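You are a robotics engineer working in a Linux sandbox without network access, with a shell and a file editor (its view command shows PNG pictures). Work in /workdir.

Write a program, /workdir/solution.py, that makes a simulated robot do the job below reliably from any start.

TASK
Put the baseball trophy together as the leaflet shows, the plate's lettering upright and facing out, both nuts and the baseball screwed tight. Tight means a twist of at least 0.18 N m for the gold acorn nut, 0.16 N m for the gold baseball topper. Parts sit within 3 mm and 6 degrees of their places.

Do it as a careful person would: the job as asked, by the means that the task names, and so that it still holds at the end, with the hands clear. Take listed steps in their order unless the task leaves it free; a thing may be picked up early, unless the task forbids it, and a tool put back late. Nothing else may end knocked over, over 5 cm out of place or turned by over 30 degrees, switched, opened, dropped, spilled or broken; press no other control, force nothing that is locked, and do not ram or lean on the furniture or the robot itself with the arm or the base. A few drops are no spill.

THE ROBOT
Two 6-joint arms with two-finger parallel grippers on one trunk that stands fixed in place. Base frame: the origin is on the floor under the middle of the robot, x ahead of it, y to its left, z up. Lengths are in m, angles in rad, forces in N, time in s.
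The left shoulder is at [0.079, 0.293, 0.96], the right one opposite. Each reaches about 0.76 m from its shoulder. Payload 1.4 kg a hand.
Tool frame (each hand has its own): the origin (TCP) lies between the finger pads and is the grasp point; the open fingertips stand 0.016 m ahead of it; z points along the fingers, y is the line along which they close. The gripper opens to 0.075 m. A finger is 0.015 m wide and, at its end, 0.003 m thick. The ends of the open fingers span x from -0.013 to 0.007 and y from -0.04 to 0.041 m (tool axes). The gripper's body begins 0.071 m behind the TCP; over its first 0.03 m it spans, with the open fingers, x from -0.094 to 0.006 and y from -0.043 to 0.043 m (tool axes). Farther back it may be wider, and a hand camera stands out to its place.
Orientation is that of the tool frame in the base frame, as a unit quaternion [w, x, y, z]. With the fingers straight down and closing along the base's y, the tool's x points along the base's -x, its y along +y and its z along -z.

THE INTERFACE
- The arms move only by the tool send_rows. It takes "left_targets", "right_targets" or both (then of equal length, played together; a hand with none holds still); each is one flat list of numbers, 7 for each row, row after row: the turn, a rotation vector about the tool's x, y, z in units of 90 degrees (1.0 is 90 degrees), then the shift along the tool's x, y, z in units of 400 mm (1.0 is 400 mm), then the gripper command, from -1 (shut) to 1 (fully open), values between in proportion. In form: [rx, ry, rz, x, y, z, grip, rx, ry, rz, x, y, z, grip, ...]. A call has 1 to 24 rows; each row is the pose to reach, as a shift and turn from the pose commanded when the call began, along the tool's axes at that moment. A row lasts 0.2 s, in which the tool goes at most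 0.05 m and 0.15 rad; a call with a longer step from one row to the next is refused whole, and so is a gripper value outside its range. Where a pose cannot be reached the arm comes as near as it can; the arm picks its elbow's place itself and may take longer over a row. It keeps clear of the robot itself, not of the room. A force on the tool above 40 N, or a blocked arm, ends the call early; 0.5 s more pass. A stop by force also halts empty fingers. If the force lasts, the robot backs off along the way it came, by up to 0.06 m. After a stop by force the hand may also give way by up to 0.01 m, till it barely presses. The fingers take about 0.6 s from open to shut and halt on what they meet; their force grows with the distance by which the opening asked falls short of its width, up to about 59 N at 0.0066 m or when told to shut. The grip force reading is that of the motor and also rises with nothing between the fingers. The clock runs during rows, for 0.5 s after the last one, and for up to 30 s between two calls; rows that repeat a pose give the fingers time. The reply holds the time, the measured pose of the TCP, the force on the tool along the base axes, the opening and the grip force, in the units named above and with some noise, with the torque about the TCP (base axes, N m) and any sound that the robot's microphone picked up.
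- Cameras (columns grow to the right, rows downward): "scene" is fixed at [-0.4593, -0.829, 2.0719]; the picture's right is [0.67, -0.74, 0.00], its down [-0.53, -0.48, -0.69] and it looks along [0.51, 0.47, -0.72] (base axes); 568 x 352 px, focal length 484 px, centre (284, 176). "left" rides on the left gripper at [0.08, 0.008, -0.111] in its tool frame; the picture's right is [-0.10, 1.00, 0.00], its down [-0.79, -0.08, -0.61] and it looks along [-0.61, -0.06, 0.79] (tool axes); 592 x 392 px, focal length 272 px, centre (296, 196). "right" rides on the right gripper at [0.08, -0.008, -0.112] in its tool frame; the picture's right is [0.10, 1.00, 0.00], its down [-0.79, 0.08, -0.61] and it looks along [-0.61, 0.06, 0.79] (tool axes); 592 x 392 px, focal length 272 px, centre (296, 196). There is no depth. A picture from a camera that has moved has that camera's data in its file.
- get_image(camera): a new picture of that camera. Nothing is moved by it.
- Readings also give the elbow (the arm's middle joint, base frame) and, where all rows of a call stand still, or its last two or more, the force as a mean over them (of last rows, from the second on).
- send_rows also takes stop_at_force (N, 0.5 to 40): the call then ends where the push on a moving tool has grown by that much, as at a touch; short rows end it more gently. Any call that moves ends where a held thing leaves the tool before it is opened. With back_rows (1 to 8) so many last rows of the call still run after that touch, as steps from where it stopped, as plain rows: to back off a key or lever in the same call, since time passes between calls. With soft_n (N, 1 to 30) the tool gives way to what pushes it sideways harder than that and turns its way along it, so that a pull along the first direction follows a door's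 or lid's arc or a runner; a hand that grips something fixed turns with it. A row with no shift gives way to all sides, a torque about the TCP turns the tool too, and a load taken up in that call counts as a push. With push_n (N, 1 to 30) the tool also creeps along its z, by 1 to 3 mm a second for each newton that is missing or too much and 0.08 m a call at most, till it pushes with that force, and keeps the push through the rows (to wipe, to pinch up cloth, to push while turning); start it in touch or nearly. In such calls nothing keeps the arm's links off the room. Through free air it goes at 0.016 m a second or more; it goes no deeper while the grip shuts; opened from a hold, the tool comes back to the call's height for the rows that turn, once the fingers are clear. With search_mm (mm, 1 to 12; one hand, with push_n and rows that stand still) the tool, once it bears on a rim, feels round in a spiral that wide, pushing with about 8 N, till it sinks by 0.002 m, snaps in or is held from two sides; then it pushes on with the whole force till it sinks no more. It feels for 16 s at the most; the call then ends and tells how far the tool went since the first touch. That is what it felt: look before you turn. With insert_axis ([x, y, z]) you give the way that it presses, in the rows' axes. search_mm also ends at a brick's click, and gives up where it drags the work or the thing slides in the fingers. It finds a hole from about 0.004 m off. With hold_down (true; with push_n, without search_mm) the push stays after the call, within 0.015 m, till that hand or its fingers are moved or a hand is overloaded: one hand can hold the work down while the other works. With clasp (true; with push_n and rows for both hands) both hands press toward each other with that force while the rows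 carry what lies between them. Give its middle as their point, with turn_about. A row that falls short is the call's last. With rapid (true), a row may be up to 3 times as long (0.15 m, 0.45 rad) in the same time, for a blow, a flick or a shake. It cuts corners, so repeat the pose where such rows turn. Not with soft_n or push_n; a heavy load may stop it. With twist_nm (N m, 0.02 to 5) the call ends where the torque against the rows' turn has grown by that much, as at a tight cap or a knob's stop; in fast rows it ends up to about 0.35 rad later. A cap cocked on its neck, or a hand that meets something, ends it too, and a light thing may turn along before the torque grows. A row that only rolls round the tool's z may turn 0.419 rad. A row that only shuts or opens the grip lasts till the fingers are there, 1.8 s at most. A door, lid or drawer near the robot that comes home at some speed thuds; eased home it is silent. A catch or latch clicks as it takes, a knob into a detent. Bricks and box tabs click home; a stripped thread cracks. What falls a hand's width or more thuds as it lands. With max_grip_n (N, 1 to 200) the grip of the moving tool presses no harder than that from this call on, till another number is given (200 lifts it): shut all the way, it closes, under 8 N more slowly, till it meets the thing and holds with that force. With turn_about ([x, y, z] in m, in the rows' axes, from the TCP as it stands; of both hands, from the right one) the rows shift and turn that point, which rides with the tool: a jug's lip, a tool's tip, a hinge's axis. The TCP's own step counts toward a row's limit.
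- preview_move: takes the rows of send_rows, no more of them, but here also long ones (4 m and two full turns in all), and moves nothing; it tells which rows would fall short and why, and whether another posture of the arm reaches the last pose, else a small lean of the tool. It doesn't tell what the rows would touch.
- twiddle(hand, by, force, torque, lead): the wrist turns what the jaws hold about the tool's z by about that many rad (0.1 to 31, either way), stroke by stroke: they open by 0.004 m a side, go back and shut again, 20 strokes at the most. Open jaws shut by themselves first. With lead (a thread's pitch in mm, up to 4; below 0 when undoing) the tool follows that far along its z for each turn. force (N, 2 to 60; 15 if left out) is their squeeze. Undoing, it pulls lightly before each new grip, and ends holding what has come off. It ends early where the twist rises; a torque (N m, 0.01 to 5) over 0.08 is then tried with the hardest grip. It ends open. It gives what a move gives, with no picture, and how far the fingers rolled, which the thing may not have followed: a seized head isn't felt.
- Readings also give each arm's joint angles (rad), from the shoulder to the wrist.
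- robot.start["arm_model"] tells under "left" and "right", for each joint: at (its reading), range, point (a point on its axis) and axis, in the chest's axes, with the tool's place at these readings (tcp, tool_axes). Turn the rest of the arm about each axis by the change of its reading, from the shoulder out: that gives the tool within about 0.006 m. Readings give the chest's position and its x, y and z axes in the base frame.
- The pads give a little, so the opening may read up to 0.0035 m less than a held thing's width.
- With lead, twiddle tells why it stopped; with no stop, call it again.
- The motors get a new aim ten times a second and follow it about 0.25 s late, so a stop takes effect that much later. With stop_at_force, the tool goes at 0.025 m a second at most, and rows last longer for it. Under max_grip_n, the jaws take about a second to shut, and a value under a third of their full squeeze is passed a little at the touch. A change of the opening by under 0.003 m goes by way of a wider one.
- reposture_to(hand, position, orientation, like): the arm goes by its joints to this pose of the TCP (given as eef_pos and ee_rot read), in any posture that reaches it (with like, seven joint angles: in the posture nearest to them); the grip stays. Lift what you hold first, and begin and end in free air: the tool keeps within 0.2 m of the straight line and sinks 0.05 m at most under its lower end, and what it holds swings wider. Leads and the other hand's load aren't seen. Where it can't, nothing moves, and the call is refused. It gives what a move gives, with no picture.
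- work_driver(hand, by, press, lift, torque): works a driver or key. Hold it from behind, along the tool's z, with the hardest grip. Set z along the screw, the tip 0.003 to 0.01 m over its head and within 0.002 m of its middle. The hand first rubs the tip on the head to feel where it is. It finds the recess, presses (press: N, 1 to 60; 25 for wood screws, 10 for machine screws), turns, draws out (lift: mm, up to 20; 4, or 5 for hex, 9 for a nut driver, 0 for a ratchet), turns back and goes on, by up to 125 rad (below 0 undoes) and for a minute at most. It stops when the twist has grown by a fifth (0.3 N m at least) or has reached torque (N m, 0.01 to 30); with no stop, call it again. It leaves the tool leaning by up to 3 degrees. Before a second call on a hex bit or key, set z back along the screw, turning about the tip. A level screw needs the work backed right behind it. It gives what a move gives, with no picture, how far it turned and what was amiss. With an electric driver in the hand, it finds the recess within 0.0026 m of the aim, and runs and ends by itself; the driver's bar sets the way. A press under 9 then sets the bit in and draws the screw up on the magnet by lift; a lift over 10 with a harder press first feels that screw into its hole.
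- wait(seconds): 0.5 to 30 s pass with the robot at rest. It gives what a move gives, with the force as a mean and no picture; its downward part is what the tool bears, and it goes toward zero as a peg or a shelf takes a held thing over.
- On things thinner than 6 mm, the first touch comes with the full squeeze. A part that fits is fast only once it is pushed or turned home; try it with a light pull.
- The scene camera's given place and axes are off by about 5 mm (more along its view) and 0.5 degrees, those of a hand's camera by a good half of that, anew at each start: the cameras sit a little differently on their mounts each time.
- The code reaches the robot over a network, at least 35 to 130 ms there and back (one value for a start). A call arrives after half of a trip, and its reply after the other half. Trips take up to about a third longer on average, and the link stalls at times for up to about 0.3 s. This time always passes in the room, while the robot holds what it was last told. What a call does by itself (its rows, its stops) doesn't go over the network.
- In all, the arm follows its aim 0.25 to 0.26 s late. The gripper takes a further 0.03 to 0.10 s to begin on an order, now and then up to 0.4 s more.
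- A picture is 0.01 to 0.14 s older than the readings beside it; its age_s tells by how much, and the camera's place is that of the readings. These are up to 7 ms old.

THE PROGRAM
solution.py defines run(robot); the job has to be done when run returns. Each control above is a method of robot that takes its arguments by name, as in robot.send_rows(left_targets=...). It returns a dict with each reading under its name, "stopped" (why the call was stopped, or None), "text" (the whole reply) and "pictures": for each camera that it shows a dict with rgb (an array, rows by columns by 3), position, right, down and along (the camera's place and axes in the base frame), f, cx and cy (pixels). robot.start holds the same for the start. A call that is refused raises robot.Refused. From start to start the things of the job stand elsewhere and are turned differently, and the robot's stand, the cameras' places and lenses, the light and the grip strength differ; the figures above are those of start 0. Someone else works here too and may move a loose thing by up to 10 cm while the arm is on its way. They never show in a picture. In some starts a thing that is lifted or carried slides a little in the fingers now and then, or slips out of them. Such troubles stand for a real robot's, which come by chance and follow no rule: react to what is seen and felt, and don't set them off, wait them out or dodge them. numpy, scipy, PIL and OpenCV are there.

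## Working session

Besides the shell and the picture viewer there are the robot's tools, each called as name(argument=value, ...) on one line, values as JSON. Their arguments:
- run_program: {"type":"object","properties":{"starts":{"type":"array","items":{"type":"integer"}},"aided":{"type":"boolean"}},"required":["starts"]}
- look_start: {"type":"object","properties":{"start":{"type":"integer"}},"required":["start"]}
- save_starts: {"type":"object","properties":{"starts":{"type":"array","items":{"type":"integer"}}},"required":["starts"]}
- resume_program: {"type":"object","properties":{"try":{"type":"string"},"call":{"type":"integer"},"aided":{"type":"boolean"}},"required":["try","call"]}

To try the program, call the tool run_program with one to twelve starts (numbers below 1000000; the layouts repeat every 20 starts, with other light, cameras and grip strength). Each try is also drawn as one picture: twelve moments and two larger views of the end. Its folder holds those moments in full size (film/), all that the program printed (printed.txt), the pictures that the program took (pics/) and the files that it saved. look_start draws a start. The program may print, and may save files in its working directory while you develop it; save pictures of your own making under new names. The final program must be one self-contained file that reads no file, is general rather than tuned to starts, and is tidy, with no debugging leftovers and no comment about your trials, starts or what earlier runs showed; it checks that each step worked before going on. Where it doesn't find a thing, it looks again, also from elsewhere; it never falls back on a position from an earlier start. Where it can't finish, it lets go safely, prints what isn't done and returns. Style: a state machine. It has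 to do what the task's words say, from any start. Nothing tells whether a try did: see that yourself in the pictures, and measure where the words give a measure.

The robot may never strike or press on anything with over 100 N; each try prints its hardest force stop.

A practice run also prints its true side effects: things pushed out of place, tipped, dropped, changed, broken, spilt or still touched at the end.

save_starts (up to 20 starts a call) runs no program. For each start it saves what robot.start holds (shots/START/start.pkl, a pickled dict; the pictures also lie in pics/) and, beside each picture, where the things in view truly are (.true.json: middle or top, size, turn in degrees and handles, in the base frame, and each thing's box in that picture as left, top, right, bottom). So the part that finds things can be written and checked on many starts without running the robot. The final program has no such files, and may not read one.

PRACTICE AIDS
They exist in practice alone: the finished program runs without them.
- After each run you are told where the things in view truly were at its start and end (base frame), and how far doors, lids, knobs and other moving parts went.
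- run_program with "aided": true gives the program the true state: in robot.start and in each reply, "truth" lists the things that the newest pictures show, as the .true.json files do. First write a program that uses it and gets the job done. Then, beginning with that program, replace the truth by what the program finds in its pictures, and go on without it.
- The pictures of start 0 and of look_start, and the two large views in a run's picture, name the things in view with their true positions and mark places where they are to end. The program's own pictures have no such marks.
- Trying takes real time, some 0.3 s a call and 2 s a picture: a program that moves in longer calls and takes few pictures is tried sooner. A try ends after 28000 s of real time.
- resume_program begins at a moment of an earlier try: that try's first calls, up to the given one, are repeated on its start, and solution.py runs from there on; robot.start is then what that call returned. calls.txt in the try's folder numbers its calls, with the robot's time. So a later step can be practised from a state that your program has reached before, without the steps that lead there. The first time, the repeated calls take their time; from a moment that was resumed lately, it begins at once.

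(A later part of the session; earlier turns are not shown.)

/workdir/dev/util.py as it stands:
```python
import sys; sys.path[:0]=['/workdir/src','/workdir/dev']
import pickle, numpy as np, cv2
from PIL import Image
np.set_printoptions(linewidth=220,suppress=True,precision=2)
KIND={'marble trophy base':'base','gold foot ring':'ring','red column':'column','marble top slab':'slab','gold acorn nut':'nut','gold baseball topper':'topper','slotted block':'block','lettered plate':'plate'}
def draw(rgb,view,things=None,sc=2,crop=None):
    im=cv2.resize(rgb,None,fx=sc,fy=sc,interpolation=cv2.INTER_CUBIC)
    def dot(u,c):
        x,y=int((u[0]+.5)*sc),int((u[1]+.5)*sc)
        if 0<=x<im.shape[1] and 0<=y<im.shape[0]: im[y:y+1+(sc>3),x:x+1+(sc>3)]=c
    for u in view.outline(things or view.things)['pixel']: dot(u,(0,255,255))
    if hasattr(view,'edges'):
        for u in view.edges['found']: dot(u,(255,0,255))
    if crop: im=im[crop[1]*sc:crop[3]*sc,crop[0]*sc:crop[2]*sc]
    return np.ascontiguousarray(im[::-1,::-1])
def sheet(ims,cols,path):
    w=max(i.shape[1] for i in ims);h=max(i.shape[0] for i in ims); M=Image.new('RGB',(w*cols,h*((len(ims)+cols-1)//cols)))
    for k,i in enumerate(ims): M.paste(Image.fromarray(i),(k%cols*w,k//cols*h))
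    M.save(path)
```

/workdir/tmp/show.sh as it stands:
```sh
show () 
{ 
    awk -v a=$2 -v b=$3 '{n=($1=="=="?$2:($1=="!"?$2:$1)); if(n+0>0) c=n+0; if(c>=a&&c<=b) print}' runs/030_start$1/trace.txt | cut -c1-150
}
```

```bash
cd /workdir; cat src/g_*.py src/h_*.py
```

```text
from f_plan import *
# ------------------------------------------------------------------ looking

CELL = 0.01
GRID = np.stack(np.meshgrid(np.arange(0.1, 1, CELL), np.arange(-0.9, 0.9, CELL), TOP, indexing='ij'), -1)[:, :, 0]
IN_BLOCK = frame((0, 0, 4 * MM))
SEATED = np.array([0.4 * MM] * 3 + [0.5 * DEG] * 3)
PUT_DOWN = STANDING * [0.1, 0.1, 1, 1, 1, 0.2]


class Sight(World):
    """Keeps the world up to date from the pictures, and finds what is missing in it."""

    def __init__(self, arms):
        super().__init__(arms)
        self.bare = np.zeros(GRID.shape[:2], bool)  # where the table top has been seen
        self.tuned, self.fingers_seen = set(), {arm: 0 for arm in arms}
        self.view, self.hand, self.shares = None, [], {}  # of the last picture

    def all(self, kind):
        return [thing for thing in self.things if thing.kind == kind]

    def one(self, kind):
        if not self.all(kind):
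            raise Trouble(f'the {kind} is not where it was')
        return self.all(kind)[0]

    def missing(self):
        return [kind for kind, count in COUNTS.items() if len(self.all(kind)) < count]

    def stack(self, thing):
        """A thing with all that it carries."""
        return [thing] + [other for other in self.things if other.parent is thing]

    def loose(self):
        return [thing for thing in self.things if thing.parent is None and thing.kind not in ('base', 'block')]

    def forget(self, thing):
        self.things = [other for other in self.things if other not in self.stack(thing)]

    def look(self, arm):
        """Takes a picture and brings the world up to date with it."""
        self.view, self.hand = View(arm.picture()), arm.hand()
        self.age(arm)
        for thing in self.things:
            if thing.parent is None:
                self.loosen(thing.slot, STANDING * [0.003, 0.003, 0, 0, 0, 0.003])
        if self.fingers_seen[arm] < 4 and arm.gap > 0.07:
            self.fingers_seen[arm] += len(self.fit(arm, self.view, self.hand, self.hand)) == 2
        self.shares = self.fit(arm, self.view, self.things + self.hand, self.things, rough=arm not in self.tuned)
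        if self.shares.get(arm.held, 1) < 0.55:
            self.jostle(arm.held, 3 * MM, 6 * DEG)
            self.refit(arm, arm.held)
        if any(self.shares.get(base, 0) > 0.5 for base in self.all('base')):
            self.tuned.add(arm)
        if arm in self.tuned:
            self.chart()
            for thing in [thing for thing in self.shares if thing.parent is None]:
                thing.doubted = self.share(thing) < (0.5 if thing.kind in ROUND else 0.3)
                if thing.doubted and thing.kind == 'base':
                    self.trace(arm, thing)
                elif thing.doubted and self.vacant(thing):
                    self.forget(thing)
        if arm in self.tuned or not self.all('base'):
            self.discover(arm)

    def refit(self, arm, thing):
        self.shares.update(dict.fromkeys(self.stack(thing), 0))
        self.shares.update(self.fit(arm, self.view, self.things + self.hand, self.stack(thing)))

    def share(self, thing):
        """How much of its outline, or of that of a part on it, the last picture has where expected."""
        return max(self.shares.get(one, 0) for one in self.stack(thing))

    def sees(self, thing):
        """Tells if the last picture shows a thing where it should be, by its outline or else by its colour."""
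        if thing not in self.things:
            return False
        enough = {'plate': 0.65, 'base': 1}.get(thing.kind, 0.87)
        return self.share(thing) > 0.3 or self.view.presence(thing, self.things + self.hand) > enough

    def vacant(self, thing):
        """Tells if the picture shows the bare table where a thing should be."""
        shown = (self.view.mask(thing.pieces, thing.pose()) > 0) & ~self.view.cover(self.hand)
        return shown.any() and self.view.maps[TABLE][shown].mean() > 0.6

    def chart(self):
        view = self.view
        pixels, depth = view.project(GRID)
        self.bare |= view.within(pixels) & (depth > 0) & (depth < 0.8) & (view.read(view.maps, TABLE, pixels) > 0.8)

    def trace(self, arm, base):
        """Looks for the base, with all that is on it, round about where it was."""
        view, stack, pose = self.view, self.stack(base), base.pose()
        edges = view.outline(stack)
        edges = rows_of(edges, np.flatnonzero(edges['colour'] != STEEL)[::len(edges['pixel']) // 120 + 1])
        if len(edges['pixel']) < 60 or not view.within(view.project(apply(pose, base.pieces[0].corners))[0]).all():
            return
        points = np.array([apply(inv(pose) @ stack[i].pose(), point) for i, point in zip(edges['thing'], edges['point'])])
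        steps = np.arange(-30, 31) * 0.004
        shifts, tries = np.array(list(itertools.product(steps, steps, [0]))), []
        for turn in np.arange(-8, 9) * 4 * DEG:
            scores = view.agreement(edges, view.project(apply(pose @ spin(turn), points) + shifts[:, None])[0], 4, 5)
            tries.append((scores.max(), frame(shifts[scores.argmax()]) @ pose @ spin(turn)))
        score, found = max(tries, key=lambda one: one[0])
        if score > max(0.5, view.agreement(edges, edges['pixel'], 4, 5) + 0.15):
            self.put(base, found, None, PUT_DOWN)
            self.refit(arm, base)
            base.doubted = self.share(base) < 0.3

    def discover(self, arm):
        """Adds missing things, and moves those that show up in a new place."""
        view = self.view
        for colour in (STONE, WOOD, RED, GOLD):
            lost = [thing for thing in self.things if thing.doubted and thing.parent is None]
            kinds = [kind for kind in COUNTS if SHAPES[kind][0].colour == colour]
            if not set(kinds) & {*self.missing(), *(thing.kind for thing in lost)}:
                continue
            sure = [thing for thing in self.things if thing not in lost and thing.parent not in lost]
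            known = view.cover(sure)
            free = ~known & ~view.cover(self.hand)
            for blob in view.blobs(colour, free, known):
                open_ = free & (view.maps[GOLD] + view.maps[DARK] < 0.5) | (blob > 0) if colour == WOOD else free
                match = max((view.match(blob, open_, kind, np.eye(4)) for kind in kinds), key=lambda one: one.score)
                if match.score < 0.7 or not match.plain or not (arm in self.tuned or match.kind == 'base'):
                    continue
                if Room(sure).gap([(match.kind, match.pose)]) < -0.003:
                    continue
                stale = [thing for thing in self.all(match.kind) if thing in lost and thing.doubted]
                if stale:
                    self.admit(arm, min(stale, key=lambda thing: norm(thing.place() - match.pose[:3, 3])), match.pose)
                elif match.kind in self.missing():
                    self.admit(arm, Thing(match.kind), match.pose)

    def admit(self, arm, thing, pose):
        """Puts a thing at a pose where a patch suggests it, if its outline bears that out."""
        view, things, former = self.view, list(self.things), thing.local
        if thing.kind == 'base':
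            pose = max(pose, pose @ spin(np.pi), key=lambda one: view.share(DARK, thing.pieces[1], one))
            if view.share(DARK, thing.pieces[1], pose) < 0.3:
                return
        if thing.kind == 'block' and pose[0, 1] < 0:
            pose = pose @ spin(np.pi)
        for other in self.loose():
            if other.doubted and other is not thing and Room([other]).gap([(thing.kind, pose)]) < 0:
                self.forget(other)
        self.put(thing, pose, None, STANDING)
        if thing.kind == 'block' and not self.all('plate'):
            self.put(Thing('plate'), pose @ IN_BLOCK, thing, SEATED)
        self.refit(arm, thing)
        if self.shares[thing] < (0.6 if thing.kind in ROUND else 0.4):
            self.things, thing.doubted = things, True
            thing.local, self.shares[thing] = pose if former is None else former, 0
        elif thing.kind == 'base':
            self.tuned.add(arm)

    def table(self):
        """For each cell, how far it is from the table's rim."""
        solid = cv2.morphologyEx(self.bare.astype(np.uint8), cv2.MORPH_OPEN, np.ones((3, 3)))
        hull = cv2.fillConvexPoly(np.zeros_like(solid), cv2.convexHull(cv2.findNonZero(solid)), 1)
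        return cv2.distanceTransform(np.pad(hull, 1), cv2.DIST_L2, 5)[1:-1, 1:-1] * CELL - CELL / 2
from g_sight import *
# ----------------------------------------------------------------- planning

# The leaflet's steps: the place of each part on the base, and the height at which it enters.
Step = namedtuple('Step', 'kind place entry')
STEPS = [Step('plate', (0, -30.3, 26), 34)] + [
    Step(kind, (x, 9.5, height), 151)
    for kind, height, xs in (('ring', 24, both(62)), ('column', 40, both(62)), ('slab', 125, [0]),
                             ('nut', 137, both(62)), ('topper', 137, [0])) for x in xs]
HOVER, BACK_OFF = 0.006, 0.05

# A plan takes a thing with the tool at one pose and brings it to goal; sweep is the room that needs.
Plan = namedtuple('Plan', 'cost arm tool goal sweep', defaults=(None, []))


def wide(kind):
    """The opening with which the fingers come to a part."""
    return min(OPEN, (HOLDS[kind].width + (16 if kind == 'base' else 24)) * MM)


def seat_on(base, step, turn=0.0):
    return base @ frame(np.array(step.place) * MM) @ spin(turn)


def heights(step):
    """How far over its place a part is let go and is lined up; a ring slides down the rest of its rod."""
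    return {'ring': 0.058, **THREADS}.get(step.kind, 0), (step.entry - step.place[2]) * MM + HOVER


def strain(arm, tool):
    """What a pose costs: more near a joint's stop, full stretch or a grasp that failed, endless out of reach."""
    q = arm.solve(tool)
    if arm.chain.margin(q) < 0.05 or q[2] < 0.45:
        return np.inf
    return (0.25 * q[5] ** 2 + 2 * max(0, 0.9 - q[2]) + 2 * max(0, 0.2 - arm.chain.margin(q))
            + sum(abs(q - shunned).max() < 0.2 for shunned in arm.shunned))


def passing(plan, room, tools, opening, load=None, need=0.004):
    """The plan with the hand passing these poses, and the cost of the lack of room there."""
    sweep, least = [], 1.0
    for tool in tools:
        q = plan.arm.solve(tool)
        parts = q is not None and bodies(plan.arm, q, opening, load)
        least = min(least, room.clearance(parts, touching=True)) if parts else -1
        if least < need:
            return plan._replace(cost=np.inf)
        sweep += parts
    return plan._replace(cost=plan.cost + 40 * max(0, need + 0.015 - least), sweep=plan.sweep + sweep)


def cheapest(options, checked=lambda plan: plan, patience=8):
    """The plan with the least cost, checking the options in their order and only as far as needed."""
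    best = Plan(np.inf, None, None)
    for option in sorted(options, key=lambda plan: plan.cost):
        if option.cost >= best.cost or not patience:
            break
        option = checked(option)
        best = min(best, option, key=lambda plan: plan.cost)
        patience -= option.cost < np.inf
    return best if best.cost < np.inf else None


def grasps(arms, thing, upright=False):
    """The ways within reach to hold a standing part."""
    hold, pose = HOLDS[thing.kind], thing.pose()
    if thing.kind in ('plate', 'base'):
        # The palm has to pass the rods; on the base it may help to close the fingers askew.
        tilts = [sign * tilt for sign in (1, -1) for tilt in (15, 30, 34, 38, 42, 46, 50)]
        ways = (0, 180), tilts, (0, 5, 10) if thing.kind == 'base' else [0], range(-24, 25, 6)
    else:
        ways = range(0, 360, 15), [0] if upright else (0, 15, 25, 33, 40, 46, 52, 58, 64), [0], [0]
    for yaw, tilt, skew, along in itertools.product(*ways):
        place = frame((np.array(hold.place) + (along, 0, 0)) * MM, rot([skew * DEG, 0, 0]))
        tool = pose @ place @ pointing(yaw * DEG, tilt * DEG) @ frame((-4 * MM * np.sin(tilt * DEG), 0, -hold.depth * MM))
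        for arm in arms:
            cost = strain(arm, tool)
            if cost < np.inf:
                cost = (cost + strain(arm, raised(tool, BACK_OFF))) / 2
                yield Plan(cost + abs(tilt) / 30 + skew / 3 + abs(along) / 40, arm, tool)


def approached(plan, kind, room):
    return passing(plan, room, [raised(plan.tool, height) for height in (0, 0.025, BACK_OFF)], wide(kind))


def placing(arm, load, goals, span, room, need=0.004):
    """The best of the goals, each with its cost, to lower a held part to; span is the heights over it."""
    options = []
    for cost, goal in goals:
        tool = goal @ inv(load.local)
        cost += strain(arm, raised(tool, span[1] + 0.006))
        if cost < np.inf:
            options.append(Plan(cost + strain(arm, raised(tool, span[0])), arm, tool, goal))
    return cheapest(options, lambda plan: passing(
        plan, room, [raised(plan.tool, height + 0.002) for height in span], wide(load.kind), need=need), patience=4)


def seating(arm, load, step, base, room, need=0.004):
    """The best turn in which to bring a held part to its place, the camera in front if it can be."""
    turns = np.array({'plate': [0], 'slab': [0, 180]}.get(step.kind, range(0, 360, 15))) * DEG
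    goals = [seat_on(base, step, turn) for turn in turns]
    costs = [0.3 * abs(wrap(heading(inv(base) @ goal @ inv(load.local)) + np.pi / 2)) for goal in goals]
    return placing(arm, load, zip(costs, goals), heights(step), room, need)


def carrying(options, thing, room, lowering, patience=8):
    """The best of these grasps, given how to plan the lowering of the part."""
    def checked(plan):
        plan = approached(plan, thing.kind, room)
        end = plan.cost < np.inf and lowering(plan.arm, Load(thing.kind, inv(plan.tool) @ thing.pose()))
        if not end:
            return plan._replace(cost=np.inf)
        return plan._replace(cost=plan.cost + end.cost, goal=end.goal, sweep=plan.sweep + end.sweep)
    return cheapest(options, checked, patience)


def mounting(arms, thing, step, base, room):
    """The best way to take a part from where it is straight to its place on the base."""
    return carrying(grasps(arms, thing, upright=True), thing, room, lambda arm, load: seating(arm, load, step, base, room))


def on_grid(values, points):
    cells = np.rint((points[..., :2] - GRID[0, 0, :2]) / CELL).astype(int)
    return values[tuple(np.moveaxis(np.clip(cells, 0, np.array(values.shape) - 1), -1, 0))]


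def spots(world, thing, arm, takers, sweep):
    """Free places on the table for a part, with their costs, best within the upright reach of a taker."""
    taken = Room([other for other in world.things if other is not thing], [skin_of(sweep)]).points
    taken, rim = cKDTree(taken[taken[:, 2] < TOP + 0.11, :2]), world.table()
    cells = GRID[::2, ::2].reshape(-1, 3)
    cells = cells[on_grid(world.bare, cells) & (norm(cells[:, :2] - arm.chain.shoulder) < 0.62) & (norm(cells - thing.place()) > 0.03)]
    reach = np.min([norm(cells[:, :2] - taker.chain.shoulder) for taker in takers], 0)
    costs = (8 * np.maximum(0, reach - 0.41) + 2 * (reach > 0.455) + 10 * np.maximum(0, 0.32 - cells[:, 0])
             + norm(cells - thing.place()))
    long, found = thing.kind == 'slab', []
    radius = 0.036 if long else norm(CORNERS[thing.kind][:, :2]).max()
    for turn in np.arange(0, 360, 30) * DEG:
        discs = cells[:, None] + np.linspace(-0.06, 0.06, 5)[:, None] * spin(turn)[:3, 0] * long
        gap, edge = taken.query(discs[..., :2])[0].min(1) - radius, on_grid(rim, discs).min(1) - radius
        total = costs + 20 * np.maximum(0, 0.06 - gap) + 20 * np.maximum(0, 0.04 - edge)
        total[(gap < 0.025) | (edge < 0.015)] = np.inf
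        found += [(total[i], frame(cells[i]) @ spin(turn)) for i in np.argsort(total)[:30] if total[i] < np.inf]
    return found


def ferrying(world, arms, thing, takers, sweep, room):
    """The best way to move a part to a free place that is clear of sweep."""
    plans = []
    for arm in arms:
        goals = spots(world, thing, arm, takers, sweep)
        plans.append(goals and carrying(grasps([arm], thing), thing, room, patience=3, lowering=lambda arm, load: placing(
            arm, load, goals, (0, BACK_OFF), room)))
    return cheapest(filter(None, plans))


def plumb(arm, place, roll=0.0):
    """The tool pointing straight down at a place, rolled from where its wrist is straight."""
    return frame(place) @ pointing(np.arctan2(*(place[:2] - arm.chain.shoulder)[::-1]), 0, roll)


def rod_strain(arm, base, step):
    """What it costs an arm to work straight down on a step's place."""
    return strain(arm, plumb(arm, seat_on(base, step)[:3, 3] + (0, 0, heights(step)[1] + 0.068)))


def holder_grasps(world, arms, thing):
    """The grasps on the holder or on the plate with which the palm clears the rods, one for each attitude."""
    base = world.one('base')
    pose = base.pose() if thing is base else thing.pose() @ inv(seat_on(np.eye(4), STEPS[0]))
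    points = apply(inv(base.pose()), Room([one for one in world.stack(base) if one.kind != 'plate']).points)
    own, best = Room([], [apply(pose, points[points[:, 2] > 0.036])]), {}
    for plan in sorted(grasps(arms, thing), key=lambda plan: plan.cost):
        key = plan.arm, tuple(np.round(plan.tool[:3, :3].ravel(), 2))
        if key not in best and plan.cost < np.inf:
            plan = approached(plan, thing.kind, own)
            if plan.cost < np.inf:
                best[key] = plan._replace(sweep=[])
    return list(best.values())


def path_to(start, site):
    change = between(start, site)
    return [nudged(start, change * share) for share in np.linspace(0, 1, int(norm(change[:3]) / 0.03) + 2)]


def hauling(options, base, site, room):
    """The best of these grasps to slide the base to a site."""
    def checked(plan):
        load = Load('base', inv(plan.tool) @ base.pose())
        tools = [pose @ inv(load.local) for pose in path_to(base.pose(), site)]
        plan = plan._replace(cost=plan.cost + max(strain(plan.arm, tool) for tool in tools + [raised(tools[-1], 0.04)]), goal=site)
        return passing(plan, room, tools[1:], wide('base'), load, need=0.012)
    return cheapest(options, lambda plan: checked(approached(plan, 'base', room)))


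def sites(world, arms, pulls, plate_grasps):
    """Places for the base from which the arms can do the rest, with their costs, the best first."""
    base, plate, rim, found = world.one('base'), world.one('plate'), world.table(), []
    others = [thing for thing in world.things if thing.parent is None and thing is not base]
    outlines = [apply(thing.pose(), SKINS[thing.kind][SKINS[thing.kind][:, 2] < 0.003]) for thing in others]
    owners, outlines = np.repeat(np.arange(len(others)), list(map(len, outlines))), np.vstack(outlines)
    tolls = np.array([np.inf if thing.kind == 'block' else 0.6 for thing in others])
    cells = GRID[::2, ::2].reshape(-1, 3)
    for turn in np.arange(-20, 31, 10) * DEG:
        axes = spin(heading(base.pose()) + turn)
        rods = cells[:, None] + apply(axes, [np.array(step.place) * MM for step in STEPS[1:3]])
        reach = np.min([norm(rods[..., :2] - arm.chain.shoulder) for arm in arms], 0).max(1)
        edge = on_grid(rim, cells[:, None] + apply(axes, SHAPES['base'][0].corners)).min(1)
        costs = (20 * np.maximum(0, reach - 0.36) + 20 * np.maximum(0, 0.34 - rods[..., 0].min(1))
                 + 20 * np.maximum(0, 0.03 - edge) + 2 * norm(cells - base.place()) + abs(turn))
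        for i in np.flatnonzero((reach < 0.41) & (edge > 0.012) & (rods[..., 0].min(1) > 0.29)):
            site = frame(cells[i]) @ axes
            swept = np.any([(abs(apply(inv(pose), outlines)[:, :2]) < (0.11, 0.057)).all(1)
                            for pose in path_to(base.pose(), site)[1:]], 0)
            found.append(Plan(costs[i] + tolls[np.unique(owners[swept])].sum(), None, None, site))

    def least(plans, move):
        return min((plan.cost + strain(plan.arm, move @ plan.tool) for plan in plans), default=np.inf)

    def checked(plan):
        cost = plan.cost + least(pulls, plan.goal @ inv(base.pose()))
        if plate.parent is not base:
            cost += least(plate_grasps, raised(seat_on(plan.goal, STEPS[0]), 0.02) @ inv(plate.pose()))
        return plan._replace(cost=cost)
    found = sorted(found, key=lambda plan: plan.cost)[:300]
    return sorted((plan for plan in map(checked, found) if plan.cost < np.inf), key=lambda plan: plan.cost)
```

```bash
cd /workdir; cat src/i_*.py
```

```text
from h_grasp import *
# ------------------------------------------------------------------- skills

# Places to look from and to wait at, for the left hand: x, y, z, yaw, tilt.
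OUTLOOKS = [(0.30, 0.14, 1.03, -0.25, 0.45), (0.36, 0.22, 0.98, -0.1, 0.7), (0.29, 0.2, 1.0, -0.3, 0.05),
            (0.28, 0.36, 0.99, 0.2, 0.05), (0.33, 0.42, 1.0, 0.35, 0.6)]
PARKED = (0.26, 0.52, 1.0, 0.8, 0.15)
DRAG_FORCE = 7
STROKE = 2.05, -1.68  # the hand's roll at the start and the end of a stroke; what is left is for the last pull
SNUG, TIGHT = 0.08, 0.33  # N m beyond the wrist's friction; tight is well over what is asked, yet turns no trophy


def outlook(arm, x, y, z, yaw, tilt):
    side = np.sign(arm.chain.shoulder[1])
    return frame((x, side * y, z)) @ pointing(side * yaw, tilt)


def roll_of(arm, place):
    return wrap(heading(arm.pose(arm.goal)) - heading(plumb(arm, place)))


def standing(pose):
    return frame((*pose[:2, 3], TOP)) @ spin(heading(pose))


class Hands:
    """The moves that the job is made of, each guided and checked by sight."""

    def __init__(self, robot):
        self.arms = [Arm(robot, side) for side in ('right', 'left')]
        self.world = Sight(self.arms)
        self.active = self.arms[0]

    def room(self, *without):
        return Room([thing for thing in self.world.things if thing not in without])

    def travel(self, arm, pose):
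        """Brings a hand to a pose on a free way, the other arm first out of its way."""
        for other in self.arms:
            if other is not arm:
                self.park(other)
        self.glide(arm, pose)

    def park(self, arm):
        if not arm.parked:
            self.glide(arm, outlook(arm, *PARKED))
            arm.parked = True

    def glide(self, arm, pose):
        self.active, arm.parked, arm.trim = arm, False, np.zeros(6)
        arm.follow(self.room(arm.held).route(arm, arm.angles(pose)))

    def watch(self, arm, *things):
        """Takes a picture in which these things have to show."""
        if arm.held:
            self.world.jostle(arm.held, 0.1 * MM, 0.2 * DEG, sag=3 * MM)
        self.world.look(arm)
        for thing in things:
            if not self.world.sees(thing):
                raise Trouble(f'the {thing.kind} is not where it should be')

    def look_until(self, satisfied):
        """Looks from where the hand is, then from one outlook after another; tells if that sufficed."""
        self.watch(self.active)
        for arm, place in itertools.product(sorted(self.arms, key=lambda arm: arm is not self.active), OUTLOOKS):
            if satisfied():
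                return True
            self.travel(arm, outlook(arm, *place))
            self.watch(arm)
        return satisfied()

    def touched(self):
        """Allows for the base having been pushed a little."""
        self.world.loosen(self.world.one('base').slot, PUT_DOWN * [0.3, 0.3, 0, 0, 0, 0.2])

    def take(self, arm, thing, tool):
        """Closes the fingers on a part, following it by sight."""
        relative = inv(thing.pose()) @ tool
        arm.opening = wide(thing.kind)
        self.travel(arm, raised(tool, BACK_OFF))
        self.watch(arm, thing)
        if norm(between(tool, thing.pose() @ relative)[:3]) > 0.008:
            raise Trouble(f'the {thing.kind} has moved')
        arm.line(raised(thing.pose() @ relative, 0.014))
        self.watch(arm, thing)
        arm.settle(raised(thing.pose() @ relative, 0.01), 0.0012)
        arm.line(thing.pose() @ relative, 0.006)
        arm.grip(0)
        if not arm.feels(thing.kind):
            raise Trouble(f'the fingers missed the {thing.kind}')
        pose, tool = thing.pose(), arm.pose()
        off = apply(inv(tool) @ pose, np.array(HOLDS[thing.kind].place) * MM)[1]
        self.world.put(thing, frame(-off * tool[:3, 1]) @ pose, arm, np.zeros(6))
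        self.world.jostle(thing, 0.5 * MM, 0.4 * DEG)
        arm.held = thing

    def drag(self, arm, site):
        """Slides the base over the table by its holder."""
        base = arm.held
        path = path_to(standing(base.pose()), site)
        relative, way = inv(path[0]) @ arm.pose(arm.goal), between(path[0], site)[:3]
        arm.brace(DRAG_FORCE * way / norm(way))
        for pose in path[1:]:
            arm.line(pose @ relative, 0.006)
            arm.trim = np.clip(arm.trim + 0.5 * arm.error(), -0.2, 0.2)
            self.world.jostle(base, 1 * MM, 2 * DEG)
            self.world.look(arm)
        arm.relax()
        self.let_go(arm, standing(base.pose()), None, PUT_DOWN)
        self.watch(arm, base)

    def lift(self, arm):
        """Raises the part that the fingers have closed on and sees how it sits in them."""
        arm.line(raised(arm.pose(arm.goal), 0.035), 0.008)
        self.watch(arm, arm.held)

    def let_go(self, arm, pose, parent, doubt):
        """Opens the fingers and lifts them clear of the part, which then is at pose."""
        thing, arm.held = arm.held, None
        self.world.put(thing, pose, parent, doubt)
        arm.grip(wide(thing.kind))
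        self.rise(arm, 0.04)

    def rise(self, arm, height):
        """Lifts the hand straight up, by as much of this height as it can."""
        arm.trim = np.zeros(6)
        poses = [raised(arm.pose(), part) for part in np.linspace(height, 0, 8, endpoint=False)]
        arm.line(next((pose for pose in poses if arm.chain.margin(arm.solve(pose)) > 0.03), poses[-1]))

    def set_down(self, arm, pose):
        """Stands the held part on the table."""
        thing = arm.held
        self.travel(arm, raised(pose, 0.03) @ inv(thing.local))
        self.watch(arm, thing)
        arm.line(raised(pose, 0.01) @ inv(thing.local))
        arm.trim = 0.6 * arm.error()
        arm.line(raised(pose, -0.003) @ inv(thing.local), 0.004)
        self.let_go(arm, standing(thing.pose()), None, PUT_DOWN)
        self.watch(arm, thing)

    def sink(self, arm, depth):
        arm.line(raised(arm.pose(arm.goal), -depth), 0.004 if depth < 0.02 else 0.008)

    def seat(self, step, turn=0.0):
        """Where a part belongs; the topper's stud is on the slab, which has some play on its rods."""
        pose = seat_on(self.world.one('base').pose(), step, turn)
        if step.kind == 'topper':
            pose[:2, 3] = self.world.one('slab').place()[:2]
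        return pose

    def over_seat(self, thing, step):
        """The way from a step's place to a part."""
        return thing.place() - self.seat(step)[:3, 3]

    def align(self, arm, step, turn, offset):
        """Brings the held part right over its place, looking until it is."""
        base, thing = self.world.one('base'), arm.held
        for attempt in range(4):
            self.watch(arm, base, thing)
            over = frame((*offset, heights(step)[1])) @ self.seat(step, turn)
            miss = between(thing.pose(), over)
            if norm(miss[:2]) > 0.02:
                raise Trouble('the base has moved')
            if attempt and norm(miss[:2]) < 0.0009 and abs(miss[2]) < 0.002 and norm(miss[3:]) < 0.7 * DEG:
                break
            arm.settle(over @ inv(thing.local), 0.0008)

    def thread(self, arm, step, turn):
        """Gets the held part started on its rod or in its slot, trying a little aside where it meets the rim."""
        thing, entry = arm.held, heights(step)[1] - HOVER
        for attempt in range(10):
            offset = 0.0006 * np.sqrt(max(0, attempt - 1)) * np.array([np.cos(2.4 * attempt), np.sin(2.4 * attempt)])
            self.align(arm, step, turn, offset)
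            over = arm.pose(arm.goal)
            self.sink(arm, self.over_seat(thing, step)[2] - entry + 0.008)
            self.world.jostle(thing, 0.4 * MM, 0.8 * DEG)
            self.watch(arm, thing)
            off = self.over_seat(thing, step)
            if off[2] < entry - 0.004 and norm(off[:2]) < 0.004 and lean(thing.pose()) < 4 * DEG:
                return
            arm.line(over)
            self.touched()
        raise Trouble(f'the {step.kind} does not go on')

    def swing(self, arm, place, roll, pace=0.1, **options):
        """Rolls the hand, pointing down at a place, to an angle; returns the torque against tightening."""
        start = roll_of(arm, place)
        rolls = np.linspace(start, roll, int(abs(roll - start) / pace) + 2)[1:]
        return arm.follow([arm.angles(plumb(arm, place, one)) for one in rolls], **options)[arm.side + '_moment'][2]

    def stroke(self, arm, place, torques):
        """Turns what the fingers hold, by small steps while it resists; tells if it came tight.

        torques holds what was felt since it began to resist, from stroke to stroke.
        """
        while True:
            roll = roll_of(arm, place)
            if len(torques) > 4 and np.mean(torques[-4:]) < SNUG:
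                torques.clear()
            if torques and arm.chain.margin(arm.solve(plumb(arm, place, roll - 0.04))) > 0.025:
                torques.append(self.swing(arm, place, roll - 0.04) - np.median(arm.idle))
                if np.mean(torques[-2:]) > TIGHT:
                    return True
            elif roll < STROKE[1] + 0.05:
                return False
            else:
                try:
                    arm.idle.append(self.swing(arm, place, STROKE[1], twist_nm=0.2))
                    torques += [0] * int(arm.idle[-1] - np.median(arm.idle) > SNUG)
                except Resisted:
                    torques.append(0)

    def screw(self, arm, thing, step):
        """Turns a part that sits on its thread down till it is tight."""
        hold, torques = HOLDS[thing.kind], [0] * int(self.over_seat(thing, step)[2] < 1.5 * MM)

        def place():
            rest = np.clip(self.over_seat(thing, step)[2], 0, THREADS[thing.kind])
            return self.seat(step)[:3, 3] + (0, 0, rest + (hold.place[2] + hold.depth - 1) * MM)

        arm.opening = wide(thing.kind)
        self.travel(arm, raised(plumb(arm, place(), STROKE[0]), 0.04))
        self.watch(arm, thing)
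        arm.line(plumb(arm, place(), STROKE[0]), 0.006)
        for _ in range(16):
            self.watch(arm, thing)
            arm.grip(0)
            if not arm.feels(thing.kind):
                raise Trouble(f'the fingers missed the {thing.kind}')
            tight = self.stroke(arm, place(), torques)
            if torques:
                arm.relax()
                self.touched()
            arm.grip(wide(thing.kind))
            self.world.loosen(thing.slot, SEATED * [0, 0, 1, 0, 0, 0])
            if tight:
                return self.rise(arm, 0.04)
            thing.change(np.array([0, 0, (STROKE[1] - STROKE[0]) / (2 * np.pi) * MM, 0, 0, 0]))
            self.swing(arm, place(), STROKE[0], pace=0.13)
        raise Trouble(f'the {thing.kind} does not get tight')
```

```bash
cd /workdir; cat src/j_*.py; cat dev/tracing.py dev/harness.py dev/rec.py
```

```text
from i_skills import *
# ------------------------------------------------------------------ the job

PATIENCE = 7  # troubles in one step before the job is given up


class Job(Hands):
    """The state machine: each state is a method that returns the next one."""

    def __init__(self, robot):
        super().__init__(robot)
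        self.mishaps = Trouble, robot.Refused
        self.mounted, self.done, self.troubles, self.site = {}, set(), Counter(), None
        self.thing = self.plan = self.then = None
        self.state = self.survey

    def advance(self):
        try:
            self.state = self.state()
        except self.mishaps as mishap:
            print(f'Trouble: {mishap}')
            if self.state == self.fetch:
                self.plan.arm.shunned.append(self.plan.arm.solve(self.plan.tool))
            self.troubles[self.step()] += 1
            self.state = self.recover if self.troubles[self.step()] < PATIENCE else self.give_up

    def step(self):
        return next((step for step in STEPS if step not in self.done), None)

    def survey(self):
        """Looks over the whole table with both hands."""
        for arm, place in itertools.product(self.arms, OUTLOOKS):
            self.travel(arm, outlook(arm, *place))
            self.watch(arm)
        return self.choose

    def search(self):
        """Looks round till nothing is missing and the base is where it is thought to be."""
        if not self.look_until(lambda: not self.world.missing() and not self.world.one('base').doubted):
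            raise Trouble(f'the {(self.world.missing() or ["base"])[0]} is nowhere to be seen')
        return self.choose

    def choose(self):
        """Decides what to do next."""
        step = self.step()
        if step is None:
            return self.inspect
        if self.world.missing():
            return self.search
        if any(arm.held for arm in self.arms):
            # One more try with the same grasp; then the part is put down to be taken afresh.
            again, self.then = self.then == self.mount or step.kind == self.thing.kind == 'plate', self.stow
            return self.mount if again else self.stow
        base = self.world.one('base')
        if self.site is not None or not self.workable(base.pose()):
            return self.relocate
        if step in self.mounted:
            return self.confirm
        takers = self.takers(base.pose(), step)
        parts = [thing for thing in self.world.all(step.kind) if thing not in self.mounted.values()]
        parts.sort(key=lambda thing: min(norm(thing.place()[:2] - arm.chain.shoulder) for arm in takers))
        for thing in parts:
            plan = mounting(takers, thing, step, base.pose(), self.room(thing))
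            if plan:
                return self.order(thing, plan, self.mount)
        if step.kind == 'plate':
            return self.arrange(parts[0], lambda room: mounting(takers, parts[0], step, base.pose(), room), self.mount)
        return self.shift(parts[0], takers, [])

    def takers(self, base, step):
        return [arm for arm in self.arms if step.kind == 'plate' or rod_strain(arm, base, step) < np.inf]

    def users(self, thing):
        """The arms that may have to mount a part."""
        base = self.world.one('base').pose() if self.site is None else self.site
        return {arm for step in STEPS if step.kind == thing.kind for arm in self.takers(base, step)} or self.arms

    def workable(self, site):
        """Tells if the steps that remain can be done with the base at this site."""
        if not all(self.takers(site, step) for step in STEPS if step not in self.done):
            return False
        room = Room(self.world.all('block'), [skin_of([('base', site)])])
        return STEPS[0] in self.mounted or bool(mounting(self.arms, self.world.one('plate'), STEPS[0], site, room))

    def relocate(self):
        """Picks a site for the base within the arms' upright reach, and clears the way there."""
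        base, plate = self.world.one('base'), self.world.one('plate')
        pulls = holder_grasps(self.world, self.arms, base)
        fixed = self.room(*self.world.stack(base), *self.world.loose())
        if self.site is None or not hauling(pulls, base, self.site, fixed):
            plate_grasps = [] if STEPS[0] in self.mounted else holder_grasps(self.world, self.arms, plate)
            options = (plan.goal for plan in sites(self.world, self.arms, pulls, plate_grasps)[:40])
            self.site = next((site for site in options if hauling(pulls, base, site, fixed) and self.workable(site)), None)
        if self.site is None:
            raise Trouble('there is no site for the base')
        return self.arrange(base, lambda room: hauling(pulls, base, self.site, room), self.haul)

    def arrange(self, thing, planner, then, sweep=(), waiting=()):
        """Orders a move of a thing or, where other parts are in its way, first that of one of those."""
        stack, loose = self.world.stack(thing), [other for other in self.world.loose() if other not in waiting]
        plan = planner(self.room(*stack))
        if plan:
            return self.order(thing, plan, then)
        plan = planner(self.room(*stack, *loose))
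        if not plan:
            raise Trouble(f'the {thing.kind} is out of reach')
        blocker = min((other for other in loose if other is not thing), key=lambda other: Room([other]).gap(plan.sweep))
        return self.shift(blocker, self.users(blocker), [*sweep, *plan.sweep], [*waiting, thing])

    def shift(self, thing, takers, sweep, waiting=()):
        return self.arrange(thing, lambda room: ferrying(self.world, self.arms, thing, takers, sweep, room),
                            self.ferry, sweep, waiting)

    def order(self, thing, plan, then):
        self.thing, self.plan, self.then = thing, plan, then
        return self.fetch

    def fetch(self):
        """Takes hold of the thing that is to be moved."""
        self.take(self.plan.arm, self.thing, self.plan.tool)
        if self.thing.kind != 'base':
            self.lift(self.plan.arm)
        return self.then

    def haul(self):
        self.drag(self.plan.arm, self.site)
        self.site = None
        return self.choose

    def ferry(self):
        self.set_down(self.plan.arm, self.plan.goal)
        return self.choose

    def stow(self):
        """Puts the held part down at the best free place."""
        arm, thing = self.plan.arm, self.thing
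        goals = spots(self.world, thing, arm, self.users(thing), [])
        plan = placing(arm, thing, goals, (0, BACK_OFF), self.room(thing), need=0)
        if not plan:
            raise Trouble(f'there is no place to put the {thing.kind} down')
        self.set_down(arm, plan.goal)
        return self.choose

    def mount(self):
        """Brings the held part onto its rod or into its slot."""
        arm, step, base = self.plan.arm, self.step(), self.world.one('base')
        plan = seating(arm, self.thing, step, base.pose(), self.room(self.thing), need=0)
        if not plan:
            raise Trouble(f'the {step.kind} cannot be brought to its place as it is held')
        low, high = heights(step)
        self.travel(arm, raised(plan.tool, high + 0.006))
        self.thread(arm, step, heading(inv(base.pose()) @ plan.goal))
        self.mounted[step] = self.thing
        self.sink(arm, self.over_seat(self.thing, step)[2] - low + 0.003)
        if step.kind in THREADS:
            self.stroke(arm, np.r_[self.seat(step)[:2, 3], arm.pose(arm.goal)[2, 3]], [])
        return self.release

    def release(self):
        """Leaves the held part to settle in its place."""
        step, base = self.step(), self.world.one('base')
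        turn = np.pi * round(heading(inv(base.pose()) @ self.thing.pose()) / np.pi)
        self.touched()
        self.let_go(self.plan.arm, raised(self.seat(step, turn), THREADS.get(step.kind, 0)), base, SEATED * 3)
        return self.confirm

    def seated(self, step, leeway=0.0):
        """Tells if the last picture shows a step's part in its place, or up to leeway over it."""
        thing = self.mounted[step]
        off = self.over_seat(thing, step)
        return self.world.sees(thing) and norm(off[:2]) < 0.0035 and -0.003 < off[2] < leeway + 0.0028

    def confirm(self):
        """Checks that the part last put on sits in its place; if not, it has to be found and put on again."""
        step = self.step()
        if not self.look_until(lambda: self.seated(step, THREADS.get(step.kind, 0))):
            self.world.forget(self.mounted.pop(step))
            raise Trouble(f'the {step.kind} is not in its place')
        if step.kind in THREADS:
            return self.tighten
        self.done.add(step)
        return self.choose

    def tighten(self):
        """Screws the part last put on tight."""
        step, base = self.step(), self.world.one('base').pose()
        self.screw(min(self.arms, key=lambda arm: rod_strain(arm, base, step)), self.mounted[step], step)
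        if not self.look_until(lambda: self.seated(step)):
            raise Trouble(f'the {step.kind} is tight before it is down')
        self.done.add(step)
        return self.choose

    def recover(self):
        """Gets the hand clear after a trouble, with its part if that is still in the fingers."""
        arm, thing, step = self.active, self.active.held, self.step()
        if not thing:
            arm.grip(max(arm.opening, min(OPEN, arm.gap + 0.02)))
        elif thing.kind == 'base':
            self.let_go(arm, standing(thing.pose()), None, STANDING)
        elif self.mounted.get(step) is thing or (not arm.feels(thing.kind) and self.at_entry(thing, step)):
            self.mounted[step] = thing
            return self.release
        elif not arm.feels(thing.kind):
            self.world.forget(thing)
            arm.held = None
            arm.grip(wide(thing.kind))
        if self.room(arm.held).clearance(bodies(arm, arm.q, arm.gap, arm.held)) < 0.015:
            self.rise(arm, 0.04)
        return self.search

    def at_entry(self, thing, step):
        off = self.over_seat(thing, step)
        return thing.kind == step.kind and norm(off[:2]) < 0.005 and off[2] < heights(step)[1] + 0.02

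    def inspect(self):
        """Looks the trophy over and takes the hands away."""
        unseen = set(STEPS)

        def all_seen():
            unseen.difference_update([step for step in unseen if self.seated(step)])
            return not unseen

        self.look_until(all_seen)
        self.park(self.active)
        print('Not seen in its place: ' + ', '.join(step.kind for step in unseen) if unseen else 'The trophy is together.')

    def give_up(self):
        """Lets go safely, takes the hands away and tells what is not done."""
        with suppress(*self.mishaps):
            if self.recover() == self.release:
                self.release()
            elif any(arm.held for arm in self.arms):
                self.stow()
        for arm in sorted(self.arms, key=lambda arm: arm is not self.active):
            with suppress(*self.mishaps):
                if arm.held:
                    self.sink(arm, apply(arm.held.pose(), CORNERS[arm.held.kind])[:, 2].min() - TOP)
            with suppress(*self.mishaps):
                if arm.held:
                    self.let_go(arm, arm.held.pose(), None, STANDING)
                self.park(arm)
        print('Not done: ' + (', '.join(step.kind for step in STEPS if step not in self.done) or 'the last look'))


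def run(robot):
    job = Job(robot)
    while job.state:
        job.advance()
from harness import *
from j_job import *
def mm(d): return '%s %s'%(np.round(d[:3]*1000,1),np.round(d[3:]/DEG,1))
def instrument(bot,moves=True,looks=True):
    def patch(cls,name,after):
        f=getattr(cls,name); f=getattr(f,'orig',f)
        def g(s,*a,**k):
            r=f(s,*a,**k); after(s,r,*a); return r
        g.orig=f; setattr(cls,name,g)
    def moved(tag):
        def after(arm,r,*a):
            print(bot.n,tag,arm.side[0],'err',mm(between(arm.pose(arm.goal),arm.pose())),'trim',np.round(arm.trim*1000).astype(int),'F',np.round(bot.last[arm.side+'_force']))
        return after
    if moves:
        patch(Arm,'follow',moved('follow')); patch(Arm,'settle',moved('settle'))
        patch(Arm,'grip',lambda arm,r,*a:print(bot.n,'grip gap %.1f'%(arm.gap*1000),bot.last[arm.side+'_gripper_force']))
    if looks:
        patch(Hands,'swing',lambda J,r,arm,place,roll:print('   swing %.2f M %.2f'%(roll,r)))
        patch(Hands,'over_seat',lambda J,r,T,step:print('   over',T.kind,np.round(r*1000,1),'lean %.1f'%(lean(T.pose())/DEG)))
        patch(Sight,'look',lambda W,r,arm:print(bot.n,'look',arm.side[0],' '.join('%s%.2f'%(t.kind[:2],x) for t,x in W.shares.items()),'| held '+mm(np.r_[arm.held.local[:3,3],rotvec(arm.held.pose())]) if arm.held else ''))
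    def overlay(W,r,arm):
        im=draw(np.clip(W.view.image,0,255).astype(np.uint8),W.view,W.things+arm.hand(),sc=2)
        Image.fromarray(im).save('ov_%d.jpg'%bot.n,quality=90)
    if isinstance(bot,Play):
        f=Sight.look
        def g(W,arm):
            r=f(W,arm); overlay(W,r,arm); return r
        g.orig=getattr(f,'orig',f); Sight.look=g
def drive(bot,job,until=None,moves=True):
    """Runs the state machine with checkpoints; the trace goes to trace.txt."""
    import contextlib
    instrument(bot,moves)
    with open('trace.txt','w') as f, contextlib.redirect_stdout(f):
        try:
            while job.state is not None:
                name=job.state.__name__
                if not isinstance(bot,Play): checkpoint(bot,job); bot.save()
                if until and until(job): break
                T,p=job.thing,job.plan
                print('==',bot.n,name,*((T.kind,p.arm.side,np.round(T.place()[:2],3),'tilt',round(np.degrees(np.arccos(min(1,-p.tool[2,2])))),job.then.__name__,np.round(p.goal[:2,3],2)) if name=='fetch' else ()),flush=True)
                job.advance()
        except Exception: traceback.print_exc(file=f)
    print(''.join(open('trace.txt').readlines()[-2:])[-300:])
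from rec import *
import traceback, time, io, os, glob
import b_shapes
def truth_of(bot,kind,near):
    c=[t for t in bot.truth if KIND.get(t['name'])==kind]
    return min(c,key=lambda t:np.linalg.norm(np.array(t['centre'])-near)) if c else None
def wrap_run(body):
    def run(robot):
        bot=Rec(robot)
        try: body(bot)
        except Exception: traceback.print_exc(file=sys.stdout)
        finally: bot.save()
    return run
def checkpoint(bot,obj):
    class P(pickle.Pickler):
        def persistent_id(s,o):
            if o is bot: return 'bot'
            if o is bot.Refused: return 'none'
            if type(o).__name__=='View': return 'none'
            if type(o) is list:
                for k,v in b_shapes.SHAPES.items():
                    if o is v: return k
    with open('ck_%d.pkl'%bot.n,'wb') as f: P(f).dump(obj)
def restore(bot,run,n):
    class U(pickle.Unpickler):
        def persistent_load(s,k): return bot if k=='bot' else None if k=='none' else b_shapes.SHAPES[k]
    bot.n0=n
    job=U(open('/workdir/runs/%s/ck_%d.pkl'%(run,n),'rb')).load()
    job.mishaps=b_shapes.Trouble,bot.Refused; job.active=job.active or job.arms[0]
    for arm in job.arms:
        for k,v in dict(idle=[0.05],shunned=[],parked=n>0 and arm is not job.active).items(): arm.__dict__.setdefault(k,v)
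    return job
"""Recording / replaying robot wrappers."""
from util import *
import copy
def pack(r):
    r=dict(r)
    if r.get('pictures'):
        r['pictures']={c:dict(p,rgb=cv2.imencode('.png',p['rgb'],[cv2.IMWRITE_PNG_COMPRESSION,1])[1]) for c,p in r['pictures'].items()}
    return r
def unpack(r):
    r=dict(r)
    if r.get('pictures'): r['pictures']={c:dict(p,rgb=cv2.imdecode(p['rgb'],1)) for c,p in r['pictures'].items()}
    return r
class Rec:
    n0=0
    def __init__(s,robot): s.robot=robot; s.start=robot.start; s.Refused=robot.Refused; s.log=[('start',{},pack(robot.start))]; s.truth=robot.start.get('truth',[]); s.last=robot.start
    def __getattr__(s,name):
        def call(**a):
            try: r=getattr(s.robot,name)(**a)
            except s.Refused as e: s.log.append((name,a,{'refused':str(e)})); print('REFUSED',name,e); raise
            s.log.append((name,a,pack(r))); s.truth=r.get('truth',s.truth); s.last=r
            extra={k:v for k,v in r.items() if not k.startswith(('left_','right_','chest','time_s','text','stops so','pictures','truth','stopped','arm_model','taken')) and 'allow a turn' not in k}
            if extra or r.get('stopped'): print('  !',s.n,name,r.get('stopped'),extra)
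            return r
        return call
    @property
    def n(s): return len(s.log)-1+s.n0
    def save(s): pickle.dump(s.log,open('log.pkl','wb'))
class End(BaseException): pass
class Play:
    n0=0
    n=property(lambda s:s.k+s.n0)
    def save(s): pass
    class Refused(Exception): pass
    def __init__(s,run,stop=10**9):
        s.log=pickle.load(open('/workdir/runs/%s/log.pkl'%run,'rb')); s.start=s.last=unpack(s.log[0][2]); s.k=0; s.stop=stop; s.truth=s.start.get('truth',[])
    def __getattr__(s,name):
        def call(**a):
            s.k+=1
            if s.k>=len(s.log) or s.n>s.stop: raise End('end of log')
            n,b,r=s.log[s.k]
            if n!=name: raise End('diverged at %d: %s vs %s'%(s.n,name,n))
            if 'refused' in r: raise s.Refused(r['refused'])
            s.truth=r.get('truth',s.truth); s.last=unpack(r); return s.last
        return call
```

```bash
cd /workdir; cat tmp/ld.py tmp/chart.py tmp/snap.py tmp/sv.py tmp/pics.py; source tmp/show.sh; grep -n "Trouble\|!" runs/030_start22/trace.txt | head -20
```

```text
import sys,os,glob; sys.path.insert(0,'/workdir/dev')
from tracing import *
def full(prefix): return os.path.basename(min(glob.glob('/workdir/runs/%s*'%prefix),key=len))
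def load(prefix,n=None):
    run=full(prefix)
    if n is None: n=max(int(f.split('_')[-1][:-4]) for f in glob.glob('/workdir/runs/%s/ck_*.pkl'%run))
    bot=Play(run); return restore(bot,run,n)
def states(prefix,lo=0,hi=10**9):
    """Yields (bot, job) at each checkpoint of a run, the bot set to replay from there."""
    run=full(prefix)
    ns=sorted(int(f.split('_')[-1][:-4]) for f in glob.glob('/workdir/runs/%s/ck_*.pkl'%run)); bot=Play(run)
    for n,nxt in zip(ns,ns[1:]+[10**9]):
        if nxt>lo and n<=hi:
            job=restore(bot,run,n); bot.n0=ns[0]; bot.k=n-ns[0]; bot.stop=min(nxt,hi); yield bot,job
def replay(bot,job):
    import contextlib
    with contextlib.redirect_stdout(open(os.devnull,'w')):
        try:
            while job.state: job.advance()
        except (End,Trouble) as e: return e
def centre(T):
    p=apply(T.pose(),CORNERS[T.kind]); return (p.min(0)+p.max(0))/2
def report(prefix,n=None):
    job=load(prefix,n); run=full(prefix); bot=Play(run); seen={}
    first=min(int(f.split('_')[-1][:-4]) for f in glob.glob('/workdir/runs/%s/ck_*.pkl'%run))
    for T in job.world.things:
        print(T.kind,np.round(centre(T),3),'yaw %.0f lean %.0f'%(heading(T.pose())/DEG,lean(T.pose())/DEG),getattr(T.parent,'kind',getattr(T.parent,'side','')),'doubted'*bool(T.doubted))
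    return job
from ld import *
ims=[]
for spec in sys.argv[1:]:
    run,n=spec.split(':'); job=load(run,int(n) if n else None); W=job.world
    im=np.zeros(W.bare.shape+(3,),np.uint8); im[W.table()>0]=(0,0,120); im[W.bare]+=np.array((0,160,0),np.uint8)
    for T in W.things:
        c=np.rint((T.place()[:2]-GRID[0,0,:2])/CELL).astype(int); im[c[0],c[1]]=(255,60,60)
    im[(np.rint((np.array([0.3,0.5])-0.1)/CELL)).astype(int),::4]=255
    ims.append(cv2.resize(im[::-1,::-1],None,fx=3,fy=3,interpolation=cv2.INTER_NEAREST))
sheet(ims,3,'/workdir/tmp/a.png')
from ld import *
# snap.py RUN calls : keeps the world before these looks, and their pictures
import copy,types
os.makedirs('/workdir/tmp/snaps',exist_ok=True)
def keep(run,calls):
    f=Sight.look
    def g(W,arm):
        if bot.n+1 in calls:
            pic=unpack(bot.log[bot.k+1][2])
            class P(pickle.Pickler):
                def persistent_id(s,o):
                    if o is bot: return 'bot'
                    if type(o).__name__=='View': return 'none'
                    if type(o) is list:
                        for k,v in b_shapes.SHAPES.items():
                            if o is v: return k
            with open('/workdir/tmp/snaps/%s_%d.pkl'%(run,bot.n+1),'wb') as o: P(o).dump((W,arm,pic))
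        return f(W,arm)
    Sight.look=g
    for c in calls:
        for bot,job in states(run,c-1,c): replay(bot,job)
    Sight.look=f
def fetch(name):
    b=types.SimpleNamespace()
    class U(pickle.Unpickler):
        def persistent_load(s,k): return b if k=='bot' else None if k=='none' else b_shapes.SHAPES[k]
    W,arm,pic=U(open('/workdir/tmp/snaps/%s.pkl'%name,'rb')).load(); b.get_image=lambda camera:pic
    return W,arm,pic
if __name__=='__main__': keep(sys.argv[1],[int(c) for c in sys.argv[2].split(',')])
from snap import *
# sv.py names... : looks at kept snapshots
ims=[]
names=sys.argv[1:] or sorted(f[:-4] for f in os.listdir('snaps'))
for name in names:
    W,arm,pic=fetch(name); before={T:T.pose() for T in W.things}; r=W.look(arm)
    print(name,' '.join('%s%.2f'%(t.kind[:2],x) for t,x in W.shares.items()))
    ims.append(draw(np.clip(W.view.image,0,255).astype(np.uint8),W.view,W.things+arm.hand(),sc=2,crop=(60,0,532,300)))
sheet(ims[:4],2,'/workdir/tmp/a.png')
from ld import *
# pics.py RUN calls [cols]: the raw pictures of these calls, turned upright
bot=Play(full(sys.argv[1])); first=min(int(f.split('_')[-1][:-4]) for f in glob.glob('/workdir/runs/%s/ck_*.pkl'%full(sys.argv[1]))); ims=[]
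for c in sys.argv[2].split(','):
    r=unpack(bot.log[int(c)-first][2]); ims.append(np.ascontiguousarray(list(r['pictures'].values())[0]['rgb'][::-1,::-1]))
sheet(ims,int(sys.argv[3]) if sys.argv[3:] else 3,'/workdir/tmp/b.png')
295:Trouble: the slab is not where it should be
322:Trouble: the slab is nowhere to be seen
348:Trouble: the slab is nowhere to be seen
374:Trouble: the slab is nowhere to be seen
400:Trouble: the slab is nowhere to be seen
426:Trouble: the slab is nowhere to be seen
452:Trouble: the slab is nowhere to be seen
```

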